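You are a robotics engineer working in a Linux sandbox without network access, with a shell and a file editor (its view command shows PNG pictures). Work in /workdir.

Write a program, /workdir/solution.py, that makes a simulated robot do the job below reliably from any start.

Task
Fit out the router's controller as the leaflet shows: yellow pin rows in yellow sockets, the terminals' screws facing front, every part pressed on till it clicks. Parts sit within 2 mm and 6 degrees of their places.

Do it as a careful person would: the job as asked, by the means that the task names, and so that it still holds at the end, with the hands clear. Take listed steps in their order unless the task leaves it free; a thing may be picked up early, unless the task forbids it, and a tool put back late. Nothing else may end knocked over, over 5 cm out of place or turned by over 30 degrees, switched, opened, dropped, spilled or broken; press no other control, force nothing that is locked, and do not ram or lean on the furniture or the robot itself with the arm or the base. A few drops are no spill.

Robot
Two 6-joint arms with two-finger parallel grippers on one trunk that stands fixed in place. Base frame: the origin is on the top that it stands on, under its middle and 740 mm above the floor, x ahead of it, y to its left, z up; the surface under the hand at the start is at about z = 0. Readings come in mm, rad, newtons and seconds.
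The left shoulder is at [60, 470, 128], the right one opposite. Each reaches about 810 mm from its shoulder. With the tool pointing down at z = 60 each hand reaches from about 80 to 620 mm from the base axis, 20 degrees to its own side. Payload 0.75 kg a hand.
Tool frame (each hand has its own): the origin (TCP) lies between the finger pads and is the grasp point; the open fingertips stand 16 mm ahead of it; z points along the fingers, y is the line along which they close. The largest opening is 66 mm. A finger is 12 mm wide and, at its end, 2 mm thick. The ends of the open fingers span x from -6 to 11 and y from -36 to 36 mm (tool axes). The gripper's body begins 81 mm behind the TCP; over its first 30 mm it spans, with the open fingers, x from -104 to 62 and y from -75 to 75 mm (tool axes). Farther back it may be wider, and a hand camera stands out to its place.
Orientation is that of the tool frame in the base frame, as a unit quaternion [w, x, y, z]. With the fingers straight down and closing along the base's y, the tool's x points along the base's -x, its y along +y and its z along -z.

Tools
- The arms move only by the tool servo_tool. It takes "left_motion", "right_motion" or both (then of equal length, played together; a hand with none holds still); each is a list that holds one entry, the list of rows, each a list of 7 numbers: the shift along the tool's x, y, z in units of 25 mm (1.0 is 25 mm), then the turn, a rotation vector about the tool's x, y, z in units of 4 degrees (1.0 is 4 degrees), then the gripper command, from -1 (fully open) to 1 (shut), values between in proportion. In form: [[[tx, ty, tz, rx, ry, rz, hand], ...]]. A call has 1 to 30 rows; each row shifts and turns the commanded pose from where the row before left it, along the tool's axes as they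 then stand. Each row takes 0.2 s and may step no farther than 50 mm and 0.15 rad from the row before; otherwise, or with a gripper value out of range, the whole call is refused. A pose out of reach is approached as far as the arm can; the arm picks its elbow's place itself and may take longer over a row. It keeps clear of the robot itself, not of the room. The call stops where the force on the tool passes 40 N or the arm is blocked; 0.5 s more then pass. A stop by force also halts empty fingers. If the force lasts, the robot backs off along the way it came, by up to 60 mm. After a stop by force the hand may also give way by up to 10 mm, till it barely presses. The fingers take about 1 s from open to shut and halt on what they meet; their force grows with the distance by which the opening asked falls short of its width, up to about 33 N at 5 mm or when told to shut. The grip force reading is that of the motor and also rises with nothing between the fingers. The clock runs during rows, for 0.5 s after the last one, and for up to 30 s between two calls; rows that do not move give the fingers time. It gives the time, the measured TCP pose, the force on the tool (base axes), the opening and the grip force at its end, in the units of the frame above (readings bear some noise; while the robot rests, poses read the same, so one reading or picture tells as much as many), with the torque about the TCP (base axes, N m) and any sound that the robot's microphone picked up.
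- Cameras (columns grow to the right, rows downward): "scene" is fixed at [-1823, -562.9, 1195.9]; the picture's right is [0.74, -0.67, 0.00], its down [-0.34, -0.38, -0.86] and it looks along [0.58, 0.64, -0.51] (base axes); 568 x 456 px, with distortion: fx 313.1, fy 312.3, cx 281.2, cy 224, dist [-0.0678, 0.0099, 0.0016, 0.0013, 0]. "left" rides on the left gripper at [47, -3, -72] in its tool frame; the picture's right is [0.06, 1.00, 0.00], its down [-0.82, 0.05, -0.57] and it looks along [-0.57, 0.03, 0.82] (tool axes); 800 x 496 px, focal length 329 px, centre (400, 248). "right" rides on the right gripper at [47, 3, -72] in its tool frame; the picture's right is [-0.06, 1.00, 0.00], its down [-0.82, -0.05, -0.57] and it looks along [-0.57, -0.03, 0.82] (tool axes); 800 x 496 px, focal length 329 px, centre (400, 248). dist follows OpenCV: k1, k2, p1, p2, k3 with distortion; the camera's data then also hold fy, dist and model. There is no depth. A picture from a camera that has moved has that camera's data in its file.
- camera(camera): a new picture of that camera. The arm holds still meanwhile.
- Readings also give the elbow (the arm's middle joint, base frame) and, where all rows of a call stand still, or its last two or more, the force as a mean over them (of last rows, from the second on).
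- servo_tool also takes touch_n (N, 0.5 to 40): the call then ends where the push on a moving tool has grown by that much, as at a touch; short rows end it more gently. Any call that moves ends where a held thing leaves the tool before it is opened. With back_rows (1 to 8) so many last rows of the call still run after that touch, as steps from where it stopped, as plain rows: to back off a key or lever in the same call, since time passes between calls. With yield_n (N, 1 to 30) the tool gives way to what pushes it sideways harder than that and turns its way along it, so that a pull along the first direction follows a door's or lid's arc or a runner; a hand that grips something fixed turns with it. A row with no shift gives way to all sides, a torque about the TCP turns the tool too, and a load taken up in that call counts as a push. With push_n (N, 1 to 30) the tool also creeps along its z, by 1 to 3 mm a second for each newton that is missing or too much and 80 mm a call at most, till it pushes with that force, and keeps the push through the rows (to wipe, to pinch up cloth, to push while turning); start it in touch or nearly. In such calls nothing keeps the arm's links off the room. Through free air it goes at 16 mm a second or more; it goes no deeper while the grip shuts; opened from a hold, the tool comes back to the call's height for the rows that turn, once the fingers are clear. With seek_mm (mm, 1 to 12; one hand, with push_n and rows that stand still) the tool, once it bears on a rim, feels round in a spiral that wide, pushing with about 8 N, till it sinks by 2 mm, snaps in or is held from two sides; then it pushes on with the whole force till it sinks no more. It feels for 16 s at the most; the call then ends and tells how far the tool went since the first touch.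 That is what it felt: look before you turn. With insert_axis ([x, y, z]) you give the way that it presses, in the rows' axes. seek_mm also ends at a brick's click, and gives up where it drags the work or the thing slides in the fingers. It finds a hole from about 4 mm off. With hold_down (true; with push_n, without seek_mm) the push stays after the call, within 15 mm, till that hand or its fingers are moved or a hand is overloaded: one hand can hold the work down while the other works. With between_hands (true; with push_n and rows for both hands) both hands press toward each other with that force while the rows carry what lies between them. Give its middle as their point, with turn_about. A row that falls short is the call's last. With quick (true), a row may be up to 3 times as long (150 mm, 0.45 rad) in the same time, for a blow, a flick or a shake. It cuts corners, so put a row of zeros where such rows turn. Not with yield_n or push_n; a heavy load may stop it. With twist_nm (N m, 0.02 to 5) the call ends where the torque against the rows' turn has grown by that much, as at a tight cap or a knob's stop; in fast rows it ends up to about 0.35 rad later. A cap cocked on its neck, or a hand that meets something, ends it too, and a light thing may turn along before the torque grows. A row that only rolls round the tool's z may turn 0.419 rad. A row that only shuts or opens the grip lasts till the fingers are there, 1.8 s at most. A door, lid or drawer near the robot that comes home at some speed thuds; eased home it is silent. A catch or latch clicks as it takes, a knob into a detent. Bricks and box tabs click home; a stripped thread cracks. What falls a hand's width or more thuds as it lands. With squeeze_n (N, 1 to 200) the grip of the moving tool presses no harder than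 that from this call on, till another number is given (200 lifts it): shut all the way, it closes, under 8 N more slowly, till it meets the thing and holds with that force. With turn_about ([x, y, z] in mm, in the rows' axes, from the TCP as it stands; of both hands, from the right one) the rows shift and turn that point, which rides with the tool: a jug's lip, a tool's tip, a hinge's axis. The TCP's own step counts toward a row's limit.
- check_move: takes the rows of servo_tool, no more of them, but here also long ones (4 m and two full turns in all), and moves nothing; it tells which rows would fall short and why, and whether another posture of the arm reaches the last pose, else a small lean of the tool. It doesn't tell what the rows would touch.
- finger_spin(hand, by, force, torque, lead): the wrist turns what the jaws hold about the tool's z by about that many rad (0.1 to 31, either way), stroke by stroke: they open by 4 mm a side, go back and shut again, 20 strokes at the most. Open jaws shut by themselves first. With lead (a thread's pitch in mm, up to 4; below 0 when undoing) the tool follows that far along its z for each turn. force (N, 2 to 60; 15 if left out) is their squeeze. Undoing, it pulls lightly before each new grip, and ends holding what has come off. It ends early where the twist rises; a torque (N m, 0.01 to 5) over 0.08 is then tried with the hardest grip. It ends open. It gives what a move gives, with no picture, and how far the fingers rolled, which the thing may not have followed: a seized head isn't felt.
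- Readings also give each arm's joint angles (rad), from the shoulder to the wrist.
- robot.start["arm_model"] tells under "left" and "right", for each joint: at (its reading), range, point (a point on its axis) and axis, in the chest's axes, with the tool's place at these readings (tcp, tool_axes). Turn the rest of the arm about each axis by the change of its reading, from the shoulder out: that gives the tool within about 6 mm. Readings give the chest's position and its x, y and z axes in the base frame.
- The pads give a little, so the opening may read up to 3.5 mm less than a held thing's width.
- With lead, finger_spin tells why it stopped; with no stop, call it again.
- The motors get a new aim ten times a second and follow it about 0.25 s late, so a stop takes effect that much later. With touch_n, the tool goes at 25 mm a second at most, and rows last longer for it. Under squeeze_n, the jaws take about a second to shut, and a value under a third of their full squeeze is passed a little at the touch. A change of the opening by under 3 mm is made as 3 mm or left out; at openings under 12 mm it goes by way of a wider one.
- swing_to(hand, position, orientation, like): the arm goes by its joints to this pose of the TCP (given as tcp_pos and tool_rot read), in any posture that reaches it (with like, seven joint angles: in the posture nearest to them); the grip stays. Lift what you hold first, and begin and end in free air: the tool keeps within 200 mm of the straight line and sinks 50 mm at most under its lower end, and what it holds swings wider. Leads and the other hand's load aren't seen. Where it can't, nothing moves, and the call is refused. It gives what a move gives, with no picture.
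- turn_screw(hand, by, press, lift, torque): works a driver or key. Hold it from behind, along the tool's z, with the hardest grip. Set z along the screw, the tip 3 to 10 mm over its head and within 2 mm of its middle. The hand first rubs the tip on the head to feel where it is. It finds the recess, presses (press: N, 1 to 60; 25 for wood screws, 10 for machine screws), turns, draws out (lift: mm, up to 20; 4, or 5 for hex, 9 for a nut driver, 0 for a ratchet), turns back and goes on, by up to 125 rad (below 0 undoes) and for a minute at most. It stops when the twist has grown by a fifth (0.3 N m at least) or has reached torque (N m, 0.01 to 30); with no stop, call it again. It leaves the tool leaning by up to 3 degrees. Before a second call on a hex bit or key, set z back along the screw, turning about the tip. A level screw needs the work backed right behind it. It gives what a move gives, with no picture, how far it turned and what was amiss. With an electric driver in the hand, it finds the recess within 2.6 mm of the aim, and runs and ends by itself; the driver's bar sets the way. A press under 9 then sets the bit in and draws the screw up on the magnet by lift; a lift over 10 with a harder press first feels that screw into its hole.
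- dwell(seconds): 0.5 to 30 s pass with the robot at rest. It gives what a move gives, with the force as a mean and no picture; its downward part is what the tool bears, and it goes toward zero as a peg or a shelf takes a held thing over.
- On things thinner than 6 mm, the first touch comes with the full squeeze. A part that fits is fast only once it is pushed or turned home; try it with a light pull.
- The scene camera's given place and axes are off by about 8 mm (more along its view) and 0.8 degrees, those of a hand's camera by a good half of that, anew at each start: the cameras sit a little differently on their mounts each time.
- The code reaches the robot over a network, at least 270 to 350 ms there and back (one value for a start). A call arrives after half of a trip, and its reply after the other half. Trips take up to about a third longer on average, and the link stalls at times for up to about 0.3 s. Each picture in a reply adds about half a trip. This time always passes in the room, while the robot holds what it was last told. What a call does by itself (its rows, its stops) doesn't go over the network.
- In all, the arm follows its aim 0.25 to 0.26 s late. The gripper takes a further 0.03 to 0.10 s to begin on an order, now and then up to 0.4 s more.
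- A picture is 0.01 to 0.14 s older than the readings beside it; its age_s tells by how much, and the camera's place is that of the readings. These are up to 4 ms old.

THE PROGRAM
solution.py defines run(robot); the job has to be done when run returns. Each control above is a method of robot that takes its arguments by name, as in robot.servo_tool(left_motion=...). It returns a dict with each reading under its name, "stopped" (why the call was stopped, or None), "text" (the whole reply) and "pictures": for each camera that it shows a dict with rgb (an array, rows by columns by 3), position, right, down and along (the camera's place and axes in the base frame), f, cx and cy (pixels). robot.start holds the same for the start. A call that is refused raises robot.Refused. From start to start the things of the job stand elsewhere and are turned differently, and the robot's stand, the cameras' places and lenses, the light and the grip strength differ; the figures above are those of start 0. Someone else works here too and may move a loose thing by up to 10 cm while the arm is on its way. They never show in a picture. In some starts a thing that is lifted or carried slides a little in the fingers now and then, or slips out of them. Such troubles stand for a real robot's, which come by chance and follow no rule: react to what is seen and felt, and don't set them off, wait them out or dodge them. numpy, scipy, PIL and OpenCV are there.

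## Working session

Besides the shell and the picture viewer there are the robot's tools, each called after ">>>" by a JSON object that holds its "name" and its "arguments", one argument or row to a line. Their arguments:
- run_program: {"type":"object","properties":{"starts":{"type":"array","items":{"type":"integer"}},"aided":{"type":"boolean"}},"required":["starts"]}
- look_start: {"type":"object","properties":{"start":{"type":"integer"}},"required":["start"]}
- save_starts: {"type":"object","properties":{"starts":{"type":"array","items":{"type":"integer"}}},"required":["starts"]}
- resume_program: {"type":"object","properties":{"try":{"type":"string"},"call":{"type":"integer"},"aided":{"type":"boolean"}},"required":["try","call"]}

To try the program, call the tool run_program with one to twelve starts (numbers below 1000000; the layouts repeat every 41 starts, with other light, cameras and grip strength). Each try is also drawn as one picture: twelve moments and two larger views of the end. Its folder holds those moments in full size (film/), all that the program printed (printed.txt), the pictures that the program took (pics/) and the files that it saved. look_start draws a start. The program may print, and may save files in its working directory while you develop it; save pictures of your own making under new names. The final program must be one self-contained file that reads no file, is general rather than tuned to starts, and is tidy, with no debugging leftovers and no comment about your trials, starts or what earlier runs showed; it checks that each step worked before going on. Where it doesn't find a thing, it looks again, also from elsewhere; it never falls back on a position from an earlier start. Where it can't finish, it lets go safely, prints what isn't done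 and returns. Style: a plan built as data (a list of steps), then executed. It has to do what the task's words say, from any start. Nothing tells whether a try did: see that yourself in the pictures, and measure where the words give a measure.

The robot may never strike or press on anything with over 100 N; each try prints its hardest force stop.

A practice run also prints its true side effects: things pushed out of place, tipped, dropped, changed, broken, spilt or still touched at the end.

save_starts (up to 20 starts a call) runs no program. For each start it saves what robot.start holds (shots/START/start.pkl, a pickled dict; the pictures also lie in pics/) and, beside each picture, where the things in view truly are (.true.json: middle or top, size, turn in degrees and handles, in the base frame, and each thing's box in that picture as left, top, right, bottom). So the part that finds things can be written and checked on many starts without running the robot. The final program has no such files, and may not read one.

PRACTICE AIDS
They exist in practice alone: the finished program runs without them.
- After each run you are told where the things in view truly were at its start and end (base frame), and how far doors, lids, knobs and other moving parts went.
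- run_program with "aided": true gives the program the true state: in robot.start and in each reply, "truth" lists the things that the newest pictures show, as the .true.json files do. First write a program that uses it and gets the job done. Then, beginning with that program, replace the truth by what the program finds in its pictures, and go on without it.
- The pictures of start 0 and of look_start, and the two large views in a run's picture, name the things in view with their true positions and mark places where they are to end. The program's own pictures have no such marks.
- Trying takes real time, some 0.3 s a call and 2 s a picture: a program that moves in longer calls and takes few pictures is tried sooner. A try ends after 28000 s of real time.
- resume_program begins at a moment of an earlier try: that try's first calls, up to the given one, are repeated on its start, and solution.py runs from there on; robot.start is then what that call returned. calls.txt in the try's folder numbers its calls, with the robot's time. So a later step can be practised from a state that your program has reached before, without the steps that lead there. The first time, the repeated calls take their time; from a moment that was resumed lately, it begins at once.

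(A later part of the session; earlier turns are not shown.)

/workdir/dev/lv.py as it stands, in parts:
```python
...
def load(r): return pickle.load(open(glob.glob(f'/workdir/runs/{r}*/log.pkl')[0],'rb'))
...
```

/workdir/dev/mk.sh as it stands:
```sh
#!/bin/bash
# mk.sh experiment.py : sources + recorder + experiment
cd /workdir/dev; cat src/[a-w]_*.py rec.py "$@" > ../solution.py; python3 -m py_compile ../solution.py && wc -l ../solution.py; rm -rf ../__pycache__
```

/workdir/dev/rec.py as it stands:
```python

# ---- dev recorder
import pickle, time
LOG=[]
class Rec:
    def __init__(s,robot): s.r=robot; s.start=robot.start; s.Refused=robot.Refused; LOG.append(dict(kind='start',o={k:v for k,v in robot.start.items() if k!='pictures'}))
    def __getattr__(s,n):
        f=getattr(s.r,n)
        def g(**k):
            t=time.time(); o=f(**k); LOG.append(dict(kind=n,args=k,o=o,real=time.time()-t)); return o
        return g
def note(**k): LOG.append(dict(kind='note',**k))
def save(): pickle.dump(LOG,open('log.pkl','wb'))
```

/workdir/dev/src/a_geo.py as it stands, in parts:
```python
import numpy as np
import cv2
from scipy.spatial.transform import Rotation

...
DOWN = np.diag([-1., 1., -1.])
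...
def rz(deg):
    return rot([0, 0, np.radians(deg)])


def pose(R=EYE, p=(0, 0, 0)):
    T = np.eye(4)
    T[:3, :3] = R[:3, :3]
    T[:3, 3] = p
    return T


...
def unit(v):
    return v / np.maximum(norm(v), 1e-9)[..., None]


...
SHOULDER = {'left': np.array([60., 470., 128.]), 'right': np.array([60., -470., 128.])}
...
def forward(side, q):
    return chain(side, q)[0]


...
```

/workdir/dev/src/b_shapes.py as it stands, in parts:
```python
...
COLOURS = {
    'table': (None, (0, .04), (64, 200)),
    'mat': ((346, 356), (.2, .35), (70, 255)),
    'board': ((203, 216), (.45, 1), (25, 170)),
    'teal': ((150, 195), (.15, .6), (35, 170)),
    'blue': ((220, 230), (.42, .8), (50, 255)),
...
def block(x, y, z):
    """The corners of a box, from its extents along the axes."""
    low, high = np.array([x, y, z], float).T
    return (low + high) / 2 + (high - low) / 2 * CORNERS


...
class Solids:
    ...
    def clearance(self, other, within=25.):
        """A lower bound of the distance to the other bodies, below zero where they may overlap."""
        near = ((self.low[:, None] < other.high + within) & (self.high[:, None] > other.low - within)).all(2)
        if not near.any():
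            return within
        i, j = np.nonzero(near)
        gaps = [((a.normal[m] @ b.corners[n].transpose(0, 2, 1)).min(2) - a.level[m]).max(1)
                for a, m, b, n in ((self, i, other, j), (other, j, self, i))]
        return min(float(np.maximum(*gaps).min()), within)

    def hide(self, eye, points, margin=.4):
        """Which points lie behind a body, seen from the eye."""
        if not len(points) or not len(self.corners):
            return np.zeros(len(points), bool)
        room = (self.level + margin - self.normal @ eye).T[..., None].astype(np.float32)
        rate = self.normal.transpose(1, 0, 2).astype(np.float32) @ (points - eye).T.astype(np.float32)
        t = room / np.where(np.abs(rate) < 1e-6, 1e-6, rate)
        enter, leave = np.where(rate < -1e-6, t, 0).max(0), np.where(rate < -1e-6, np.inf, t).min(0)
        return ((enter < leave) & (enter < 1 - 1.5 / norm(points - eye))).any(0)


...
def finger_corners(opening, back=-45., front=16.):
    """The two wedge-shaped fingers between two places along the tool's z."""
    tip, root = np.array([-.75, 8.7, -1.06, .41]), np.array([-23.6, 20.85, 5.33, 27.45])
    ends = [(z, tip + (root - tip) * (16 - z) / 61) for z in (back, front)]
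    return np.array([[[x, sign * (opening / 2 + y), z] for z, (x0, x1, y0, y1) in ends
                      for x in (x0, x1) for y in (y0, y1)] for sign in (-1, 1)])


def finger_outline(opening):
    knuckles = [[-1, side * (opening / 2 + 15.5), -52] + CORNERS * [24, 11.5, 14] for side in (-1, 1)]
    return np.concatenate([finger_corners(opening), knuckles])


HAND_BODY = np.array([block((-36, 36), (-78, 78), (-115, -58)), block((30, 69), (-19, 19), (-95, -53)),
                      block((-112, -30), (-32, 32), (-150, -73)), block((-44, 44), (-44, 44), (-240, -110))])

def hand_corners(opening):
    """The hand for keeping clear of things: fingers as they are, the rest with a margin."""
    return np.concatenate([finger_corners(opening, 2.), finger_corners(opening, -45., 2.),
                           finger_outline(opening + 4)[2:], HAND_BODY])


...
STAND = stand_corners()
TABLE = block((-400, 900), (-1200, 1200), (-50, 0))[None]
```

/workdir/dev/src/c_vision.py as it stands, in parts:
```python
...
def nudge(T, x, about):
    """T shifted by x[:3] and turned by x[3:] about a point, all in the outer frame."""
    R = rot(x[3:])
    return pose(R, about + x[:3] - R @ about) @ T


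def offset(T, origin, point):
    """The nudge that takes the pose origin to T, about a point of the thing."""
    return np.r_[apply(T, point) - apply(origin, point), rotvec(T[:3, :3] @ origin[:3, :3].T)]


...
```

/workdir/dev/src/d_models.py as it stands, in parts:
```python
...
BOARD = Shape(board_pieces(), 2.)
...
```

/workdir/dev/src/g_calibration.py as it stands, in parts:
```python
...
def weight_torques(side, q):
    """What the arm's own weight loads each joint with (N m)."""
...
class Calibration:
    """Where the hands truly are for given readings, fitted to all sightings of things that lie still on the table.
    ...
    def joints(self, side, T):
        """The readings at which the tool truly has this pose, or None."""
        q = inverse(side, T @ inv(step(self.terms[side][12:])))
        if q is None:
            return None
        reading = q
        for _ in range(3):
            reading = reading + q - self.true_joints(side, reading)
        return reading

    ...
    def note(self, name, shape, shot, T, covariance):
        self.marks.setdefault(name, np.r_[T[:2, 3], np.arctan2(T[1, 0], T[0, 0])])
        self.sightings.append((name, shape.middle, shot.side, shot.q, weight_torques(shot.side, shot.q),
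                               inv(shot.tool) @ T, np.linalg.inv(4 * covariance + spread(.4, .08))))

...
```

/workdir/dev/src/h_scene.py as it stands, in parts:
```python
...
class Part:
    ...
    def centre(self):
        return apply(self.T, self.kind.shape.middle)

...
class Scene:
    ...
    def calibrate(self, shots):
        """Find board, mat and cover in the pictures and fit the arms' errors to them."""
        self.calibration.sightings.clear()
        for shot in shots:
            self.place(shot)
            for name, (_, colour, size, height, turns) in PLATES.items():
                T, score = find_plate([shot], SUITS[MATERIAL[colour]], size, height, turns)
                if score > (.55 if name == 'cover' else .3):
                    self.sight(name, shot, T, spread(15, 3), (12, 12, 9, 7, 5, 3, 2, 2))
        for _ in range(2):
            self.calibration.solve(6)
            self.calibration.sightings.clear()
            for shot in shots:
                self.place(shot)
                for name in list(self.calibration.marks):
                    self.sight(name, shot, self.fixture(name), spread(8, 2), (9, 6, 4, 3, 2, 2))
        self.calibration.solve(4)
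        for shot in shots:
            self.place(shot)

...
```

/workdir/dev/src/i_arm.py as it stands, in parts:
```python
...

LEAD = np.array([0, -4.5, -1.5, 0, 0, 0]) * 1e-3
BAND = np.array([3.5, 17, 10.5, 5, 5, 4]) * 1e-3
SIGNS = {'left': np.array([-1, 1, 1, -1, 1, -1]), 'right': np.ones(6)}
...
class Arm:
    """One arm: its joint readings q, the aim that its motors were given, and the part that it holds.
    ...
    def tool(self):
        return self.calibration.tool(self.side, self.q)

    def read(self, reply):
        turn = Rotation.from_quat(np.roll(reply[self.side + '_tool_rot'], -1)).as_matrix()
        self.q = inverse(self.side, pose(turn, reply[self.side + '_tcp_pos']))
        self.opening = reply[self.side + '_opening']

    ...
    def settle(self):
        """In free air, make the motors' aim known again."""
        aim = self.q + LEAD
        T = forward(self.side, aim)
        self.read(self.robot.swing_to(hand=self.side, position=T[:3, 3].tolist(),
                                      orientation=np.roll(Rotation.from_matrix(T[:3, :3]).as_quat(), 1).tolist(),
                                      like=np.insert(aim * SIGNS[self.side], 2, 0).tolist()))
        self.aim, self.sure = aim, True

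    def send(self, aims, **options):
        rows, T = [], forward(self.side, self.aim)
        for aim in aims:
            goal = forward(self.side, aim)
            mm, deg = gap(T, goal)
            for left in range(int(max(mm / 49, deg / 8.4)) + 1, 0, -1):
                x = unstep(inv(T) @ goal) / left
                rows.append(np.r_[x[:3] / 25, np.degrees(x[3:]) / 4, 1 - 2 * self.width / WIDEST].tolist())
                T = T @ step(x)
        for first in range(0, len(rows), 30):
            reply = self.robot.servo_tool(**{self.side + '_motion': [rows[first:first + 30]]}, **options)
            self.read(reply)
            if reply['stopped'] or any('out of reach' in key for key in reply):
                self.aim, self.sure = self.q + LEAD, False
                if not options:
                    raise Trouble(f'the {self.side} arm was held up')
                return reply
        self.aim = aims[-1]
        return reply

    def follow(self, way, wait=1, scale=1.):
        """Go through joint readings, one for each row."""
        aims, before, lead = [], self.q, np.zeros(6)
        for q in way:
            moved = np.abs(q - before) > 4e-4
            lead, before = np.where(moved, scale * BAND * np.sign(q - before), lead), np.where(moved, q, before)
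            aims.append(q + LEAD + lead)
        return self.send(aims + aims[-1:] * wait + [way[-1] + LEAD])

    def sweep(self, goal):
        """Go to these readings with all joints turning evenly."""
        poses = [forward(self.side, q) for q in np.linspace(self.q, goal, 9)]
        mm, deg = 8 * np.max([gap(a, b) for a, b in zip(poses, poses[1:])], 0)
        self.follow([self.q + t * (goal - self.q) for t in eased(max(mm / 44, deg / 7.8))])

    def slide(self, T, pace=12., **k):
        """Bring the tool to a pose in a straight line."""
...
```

```bash
cd /workdir/dev; python3 - <<'E'
s=open('src/i_arm.py').read()
s=s.replace("LEAD = np.array([0, -4.5, -1.5, 0, 0, 0]) * 1e-3\nBAND = np.array([3.5, 17, 10.5, 5, 5, 4]) * 1e-3","SAG = np.array([0, 3.3, 2.2, 0, 0, 0]) * 1e-3\nBAND = np.array([3.8, 16.6, 9, 3.5, 5.5, 5.5]) * 1e-3")
s=s.replace("aim = self.q + LEAD\n","aim = self.neutral(self.q)\n").replace("self.q + LEAD, False","self.neutral(self.q), False").replace("q + LEAD + lead","self.neutral(q) + lead").replace("way[-1] + LEAD","self.neutral(way[-1])")
s=s.replace("    def read(self, reply):","    def neutral(self, q):\n        return q - SAG * weight_torques(self.side, q)\n\n    def read(self, reply):")
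open('src/i_arm.py','w').write(s)
E
cat > e3.py <<'E'
def DEBUG(*a): pass
def run(robot):
    robot=Rec(robot);cal=Calibration();rng=np.random.default_rng(int(abs(robot.start['left_tcp_pos'][0])*10))
    try:
        arms={side:Arm(robot,side,cal) for side in SHOULDER}
        for side,sg in (('left',1),('right',-1)):
            A=arms[side];A.settle();A.sweep(cal.joints(side,pose(DOWN,(250,sg*380,250))))
        for side,sg in (('left',1),('right',-1)):
            A=arms[side];P=pose(rz(rng.choice([0,-90*sg]))@DOWN,(250,sg*30,130));A.sweep(cal.joints(side,P))
            for i in range(48):
                wait=[0,1,3][i%3];size=rng.choice([1,2,4,10]);T=nudge(A.tool,np.r_[rng.normal(size=3)*size-.1*(A.tool[:3,3]-P[:3,3]),rng.normal(size=3)*.002*size-.1*offset(A.tool,P,np.zeros(3))[3:]],A.tool[:3,3])
                q0=A.q;A.slide(T,wait=wait);q1=A.q
                if i%4==0: A.send([A.aim]*5)
                note(side=side,q0=q0,want=cal.joints(side,T),q1=q1,q2=A.q,wait=wait,size=size,shot=i%4==0)
            A.sweep(cal.joints(side,pose(DOWN,(250,sg*380,250))))
    finally: save()
E
./mk.sh e3.py
cat > t28.py <<'E'
from dv import *
A=[]
for s in sys.argv[2:]:
  L=load(f'{sys.argv[1]}_start{s}')
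  for side in SHOULDER:
    N=[e for e in L if e['kind']=='note' and e['side']==side];A+=N
    d=np.array([n['want']-n['q0'] for n in N])*1e3;e=np.array([n['q1']-n['want'] for n in N])*1e3;r=[]
    for j in range(6):
        m=np.abs(d[:,j])>3;X=np.c_[np.sign(d[m,j]),np.ones(m.sum())];c=np.linalg.lstsq(X,e[m,j],rcond=None)[0];r.append(f'{c[0]:.1f} {c[1]:.1f} ({np.std(X@c-e[m,j]):.1f})')
    print(s,side[0],' | '.join(r))
for key in ('wait','size'):
  for w in sorted({n[key] for n in A}):
    N=[n for n in A if n[key]==w];E=np.array([forward(n['side'],n['q1'])[:3,3]-forward(n['side'],n['want'])[:3,3] for n in N]);d=np.array([n['want']-n['q0'] for n in N]);e=np.array([n['q1']-n['want'] for n in N])*1e3
    print(key,w,len(N),'rms mm',np.sqrt((E**2).mean(0)),'over',(e*np.sign(d)).mean(0).round(1),'sd',(e*np.sign(d)).std(0).round(1))
print('creep',np.array([forward(n['side'],n['q2'])[:3,3]-forward(n['side'],n['q1'])[:3,3] for n in A if n['shot']]).std(0))
E
```

```text
1173 ../solution.py
```

>>> {"name": "run_program", "arguments": {
  "starts": [1,2,3]
}}

```text
start 1: the program ran to its end; ended at 254 s after 128 calls; force stops 0; side effects: none; picture: runs/011_start1/film.png
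truly, at the start (base frame, mm): stepper driver middle [318.0, 17.0, 7.0], turned 100.0 degrees; processor module middle [324.0, 157.0, 18.0], turned -39.0 degrees; fuse middle [299.0, 301.0, 2.0], turned 44.0 degrees; motor terminal middle [322.0, 105.0, 21.0], turned -117.0 degrees; cover middle [97.0, -255.0, 8.0], turned 147.0 degrees; fan middle [319.0, -274.0, 14.0], turned -85.0 degrees; speed knob middle [400.0, -179.0, 9.0], turned -1.0 degrees; controller leaflet middle [550.0, -163.0, 133.0], turned -86.0 degrees
truly, at the end (base frame, mm): stepper driver middle [318.0, 17.0, 7.0], turned 100.0 degrees; processor module middle [324.0, 157.0, 18.0], turned -39.0 degrees; fuse middle [299.0, 301.0, 2.0], turned 44.0 degrees; motor terminal middle [322.0, 105.0, 21.0], turned -117.0 degrees; cover middle [97.0, -255.0, 8.0], turned 147.0 degrees; fan middle [319.0, -274.0, 14.0], turned -85.0 degrees; stop pin middle [280.0, -658.0, 26.0], turned -90.0 degrees; rest button middle [225.0, -658.0, 21.0], turned -90.0 degrees; heel post middle [335.0, -680.0, 31.0], turned -90.0 degrees; controller leaflet middle [550.0, -163.0, 133.0], turned -86.0 degrees; stop pin middle [280.0, -710.0, 26.0], turned -90.0 degrees; rest button middle [225.0, -710.0, 21.0], turned -90.0 degrees; heel post middle [335.0, -740.0, 31.0], turned -90.0 degrees; stop pin middle [280.0, -762.0, 26.0], turned -90.0 degrees; rest button middle [225.0, -762.0, 21.0], turned -90.0 degrees

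start 2: the program ran to its end; ended at 258 s after 128 calls; force stops 0; side effects: none; picture: runs/011_start2/film.png
truly, at the start (base frame, mm): stepper driver middle [303.0, 145.0, 17.0], turned 0.0 degrees; stepper driver middle [375.0, 198.0, 7.0], turned 176.0 degrees; stepper driver middle [395.0, 157.0, 11.0], turned -150.0 degrees; processor module middle [140.0, 141.0, 8.0], turned -131.0 degrees; motor terminal middle [303.0, 105.0, 21.0], turned -83.0 degrees; motor terminal middle [257.0, 193.0, 21.0], turned -65.0 degrees; motor terminal middle [231.0, 137.0, 21.0], turned -60.0 degrees; cover middle [223.0, -286.0, 8.0], turned 7.0 degrees; fan middle [396.0, -263.0, 14.0], turned 132.0 degrees; controller leaflet middle [560.0, -71.0, 133.0], turned -88.0 degrees
truly, at the end (base frame, mm): stepper driver middle [303.0, 145.0, 17.0], turned 0.0 degrees; stepper driver middle [375.0, 198.0, 7.0], turned 176.0 degrees; stepper driver middle [395.0, 157.0, 11.0], turned -150.0 degrees; processor module middle [140.0, 141.0, 8.0], turned -131.0 degrees; motor terminal middle [303.0, 105.0, 21.0], turned -83.0 degrees; motor terminal middle [257.0, 193.0, 21.0], turned -65.0 degrees; motor terminal middle [231.0, 137.0, 21.0], turned -60.0 degrees; cover middle [223.0, -286.0, 8.0], turned 7.0 degrees; fan middle [396.0, -263.0, 14.0], turned 132.0 degrees; speed knob middle [439.0, -369.0, 9.0], turned 159.0 degrees; stop pin middle [280.0, -658.0, 26.0], turned -90.0 degrees; rest button middle [225.0, -658.0, 21.0], turned -90.0 degrees; heel post middle [335.0, -680.0, 31.0], turned -90.0 degrees; stop pin middle [280.0, -710.0, 26.0], turned -90.0 degrees; rest button middle [225.0, -710.0, 21.0], turned -90.0 degrees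; heel post middle [335.0, -740.0, 31.0], turned -90.0 degrees

start 3: the program ran to its end; ended at 259 s after 128 calls; force stops 0; side effects: none; picture: runs/011_start3/film.png
truly, at the start (base frame, mm): stepper driver middle [435.0, 281.0, 11.0], turned 23.0 degrees; processor module middle [345.0, 264.0, 18.0], turned 5.0 degrees; relay middle [417.0, 310.0, 8.0], turned -107.0 degrees; fuse middle [318.0, 354.0, 2.0], turned 91.0 degrees; motor terminal middle [254.0, 245.0, 21.0], turned -123.0 degrees; motor terminal middle [310.0, 208.0, 21.0], turned -85.0 degrees; motor terminal middle [268.0, 198.0, 21.0], turned -89.0 degrees; cover middle [184.0, -283.0, 8.0], turned -137.0 degrees; fan middle [364.0, -118.0, 14.0], turned 148.0 degrees; speed knob middle [319.0, -379.0, 9.0], turned -51.0 degrees; controller leaflet middle [528.0, 5.0, 133.0], turned -89.0 degrees
truly, at the end (base frame, mm): stepper driver middle [435.0, 281.0, 11.0], turned 23.0 degrees; processor module middle [345.0, 264.0, 18.0], turned 5.0 degrees; relay middle [417.0, 310.0, 8.0], turned -107.0 degrees; cover middle [184.0, -283.0, 8.0], turned -137.0 degrees; fan middle [364.0, -118.0, 14.0], turned 148.0 degrees; speed knob middle [319.0, -379.0, 9.0], turned -51.0 degrees; stop pin middle [280.0, -558.0, 26.0], turned -90.0 degrees; rest button middle [225.0, -558.0, 21.0], turned -90.0 degrees; heel post middle [335.0, -580.0, 31.0], turned -90.0 degrees; stop pin middle [280.0, -610.0, 26.0], turned -90.0 degrees; rest button middle [225.0, -610.0, 21.0], turned -90.0 degrees; heel post middle [335.0, -640.0, 31.0], turned -90.0 degrees; stop pin middle [280.0, -662.0, 26.0], turned -90.0 degrees; rest button middle [225.0, -662.0, 21.0],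 turned -90.0 degrees
```

```bash
cd /workdir/dev; python3 t28.py 011 1 2 3
```

```text
1 l 0.2 0.6 (1.3) | -1.9 0.7 (2.1) | 1.0 -2.5 (3.8) | 0.1 -0.5 (2.0) | 2.3 1.6 (3.2) | 0.8 1.1 (2.8)
1 r 0.2 0.1 (1.3) | -3.9 3.4 (2.7) | 1.5 -4.8 (2.9) | -0.4 -1.2 (2.3) | 2.5 1.8 (2.8) | -0.0 1.3 (2.6)
2 l 0.7 0.0 (1.4) | -3.8 1.6 (2.9) | 1.0 0.1 (4.4) | 0.0 -0.7 (1.4) | 1.4 -1.1 (3.7) | 1.0 0.2 (2.7)
2 r 1.0 -0.1 (1.2) | -3.1 -0.0 (2.5) | 1.2 -0.7 (4.1) | 0.5 0.1 (1.8) | 1.0 0.6 (3.4) | 1.0 0.6 (2.7)
3 l 0.9 -0.2 (1.4) | -3.4 0.8 (2.6) | 1.8 0.2 (2.9) | -0.3 -0.0 (2.3) | 1.7 -2.0 (2.6) | 2.0 -0.2 (3.0)
3 r 0.5 0.6 (1.1) | -4.4 2.4 (3.3) | 2.8 -5.8 (3.9) | -0.1 -0.1 (2.0) | 2.7 4.2 (2.9) | 1.1 1.4 (2.6)
wait 0 96 rms mm [0.65 0.75 2.43] over [ 0.4 -4.   0.2  0.2  1.7  0.6] sd [1.5 3.5 4.2 2.1 3.7 2.9]
wait 1 96 rms mm [0.6  0.8  1.95] over [ 0.6 -2.5  1.6  0.2  1.8  1.1] sd [1.1 3.2 4.8 2.  3.7 2.7]
wait 3 96 rms mm [0.77 0.76 1.89] over [ 0.9 -2.2  1.9  0.3  1.9  1.3] sd [1.5 2.9 5.  2.2 3.9 3. ]
size 1 86 rms mm [0.73 0.7  1.87] over [ 0.7 -2.7  0.8 -0.2  2.1  0.7] sd [1.4 3.  4.1 2.1 3.4 3. ]
size 2 69 rms mm [0.7  0.81 1.84] over [ 0.6 -2.1  1.9  0.8  2.   1.2] sd [1.5 3.2 5.2 2.2 4.  2.8]
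size 4 61 rms mm [0.66 0.86 2.2 ] over [ 0.7 -3.5  1.2  0.4  1.6  1.3] sd [1.5 3.5 4.7 2.  3.4 2.8]
size 10 72 rms mm [0.61 0.71 2.48] over [ 0.5 -3.4  1.2 -0.   1.4  1. ] sd [1.2 3.4 4.9 2.  4.2 2.8]
creep [0.16 0.22 0.31]
```

```bash
cd /workdir; ls runs/007_start0/pics | head -8; head -8 runs/007_start0/calls.txt | cut -c1-150; du -sh runs; df -h . | tail -1; cd dev; python3 - <<'E'
import pickle
print([(s,[round(v) for v in st['left_tcp_pos']],[round(v) for v in st['right_tcp_pos']]) for s in range(20) for st in [pickle.load(open(f'/workdir/shots/{s}/start.pkl','rb'))]])
E
cat e1.py | head -40
```

```text
000_left.json
000_left.png
000_right.json
000_right.png
000_scene.json
000_scene.png
002_left.json
002_left.png
1 1.6 s swing_to
2 1.9 s camera
3 3.7 s servo_tool
4 4.0 s camera
5 5.8 s servo_tool
6 6.2 s camera
7 11.2 s servo_tool
8 11.5 s camera
763M	runs
/dev/vda        252G  3.4G   78G   5% /
[(0, [345, 488, 271], [396, -470, 205]), (1, [360, 213, 234], [341, -97, 234]), (2, [323, 145, 271], [300, -189, 262]), (3, [384, 335, 270], [289, -22, 233]), (4, [273, 227, 332], [290, -17, 233]), (5, [352, 40, 233], [302, -185, 302]), (6, [332, 352, 296], [396, -470, 205]), (7, [269, 321, 365], [396, -470, 205]), (8, [331, 256, 286], [347, -71, 232]), (9, [278, 220, 295], [289, -19, 234]), (10, [296, 195, 270], [331, -126, 234]), (11, [336, 249, 236], [334, -116, 234]), (12, [326, 139, 234], [275, -93, 275]), (13, [317, 273, 276], [348, -67, 233]), (14, [308, 175, 235], [334, -119, 234]), (15, [286, 209, 284], [290, -16, 233]), (16, [302, 185, 288], [281, -74, 263]), (17, [355, 220, 235], [340, -101, 234]), (18, [350, 229, 235], [332, -124, 234]), (19, [334, 118, 234], [331, -127, 235])]

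def run(robot):
    robot=Rec(robot);A={s:Arm(robot,s) for s in ('left','right')}
    try:
        seen={}
        def add(o):
            for t in o.get('truth') or []:
                if max(t['size'])<200 and abs(t['centre'][1])<490 and t['centre'][2]<40: seen[tuple(t['centre'])]=t
        for side,sg in (('left',1),('right',-1)):
            a=A[side]
            for k,(x,y,z,yaw,tilt) in enumerate([(430,280,280,0,0),(300,250,280,0,0),(170,250,280,0,-8),(220,300,260,-150,0),(260,170,250,-80,0)]):
                T=pose(rz(yaw*sg)@ry(-tilt)@DOWN,(x,y*sg,z))
                if k==0: a.swing(T)
                else: a.joint(T)
                add(a.pic('survey'))
            for w in (40,14,66): a.grip(w);a.pic('finger')
            a.joint(pose(DOWN,(280,380*sg,280)))
        rng=np.random.default_rng(0)
        for side,sg in (('left',1),('right',-1)):
            a=A[side]
            for t in sorted(seen.values(),key=lambda t:-sg*t['centre'][1]):
                c=np.array(t['centre'])
                if (c[1]>0)!=(sg>0): continue
                az=np.degrees(np.arctan2(*(c-SHOULDER[side])[1::-1]));n=0
                for yaw,tilt in ((-40,0),(50,0),(0,0),(0,15),(40,15),(-40,15),(0,30)):
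                    T=view(c,az+yaw,tilt,200 if t['name']=='cover' else 160)
                    if n>=2 or not ok(side,T) or (T[0,3]>400 and abs(T[1,3])<380) or np.hypot(*T[:2,3])<170: continue
                    if n==0: a.joint(shift(0,0,30)@T) if ok(side,shift(0,0,30)@T) else None
                    a.joint(T);a.pic('part');LOG[-1]['thing']=t;n+=1
                if n==0: print('no view',t)
            a.joint(pose(DOWN,(280,380*sg,280)))
        print(sorted(t['name'] for t in seen.values()))
    finally: save()
```

```bash
cd /workdir/dev; python3 - <<'E'
s=open('src/b_shapes.py').read()
a=s.index("        i, j = np.nonzero(near)");b=s.index("    def hide(")
s=s[:a]+'''        i, j = np.nonzero(near)
        gaps = np.maximum(*[((a.normal[m] @ b.corners[n].transpose(0, 2, 1)).min(2) - a.level[m]).max(1)
                            for a, m, b, n in ((self, i, other, j), (other, j, self, i))])
        close = gaps < within
        if not close.any():
            return within
        pair = self.corners[i[close]], other.corners[j[close]]
        a, b = (corners[:, [1, 2, 4, 5, 6, 7]] - corners[:, [0, 0, 0, 1, 2, 3]] for corners in pair)
        axes = unit(np.cross(a[:, :, None], b[:, None]).reshape(-1, 36, 3) + 1e-6)
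        a, b = (axes @ corners.transpose(0, 2, 1) for corners in pair)
        apart = np.maximum(a.min(2) - b.max(2), b.min(2) - a.max(2)).max(1)
        return min(float(np.maximum(gaps[close], apart).min()), within)

'''+s[b:]
s=s.replace('''def hand_corners(opening):
    """The hand for keeping clear of things: fingers as they are, the rest with a margin."""
    return np.concatenate([finger_corners(opening, 2.), finger_corners(opening, -45., 2.),
                           finger_outline(opening + 4)[2:], HAND_BODY])
''','''@functools.lru_cache(None)
def hand_corners(opening):
    """The hand for keeping clear of things: the two fingers as they are, then the rest with a margin."""
    return np.concatenate([finger_corners(opening), finger_outline(opening + 4)[2:], HAND_BODY])
''')
s=s.replace('''TABLE = block((-400, 900), (-1200, 1200), (-50, 0))[None]''','''SURROUNDINGS = np.array([block((-400, 900), (-1200, 1200), (-50, 0)), block((660, 900), (-1200, 1200), (0, 900)),
                         block((170, 660), (-900, -490), (0, 55)), block((170, 660), (520, 900), (0, 55))])''')
open('src/b_shapes.py','w').write(s)
s=open('src/a_geo.py').read()
s=s.replace("import numpy as np\nimport cv2\n","import functools\nimport itertools\n\nimport cv2\nimport numpy as np\n")
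open('src/a_geo.py','w').write(s)
s=open('src/g_calibration.py').read()
s=s.replace("        for _ in range(3):\n            reading =","        for _ in range(2):\n            reading =")
open('src/g_calibration.py','w').write(s)
E
python3 - <<'E'
exec(open('/workdir/dev/dv.py').read())
print(len(BOARD.corners));print([(i,list(COLOURS)[BOARD.material[i]],BOARD.centre[i].round().tolist()) for i in range(len(BOARD.corners)-22,len(BOARD.corners)-18)])
E
```

```text
48
[(26, 'gold', [53.0, 91.0, 26.0]), (27, 'gold', [53.0, 91.0, 44.0]), (28, 'green', [-55.0, 68.0, 14.0]), (29, 'green', [-50.0, 57.0, 14.0])]
```

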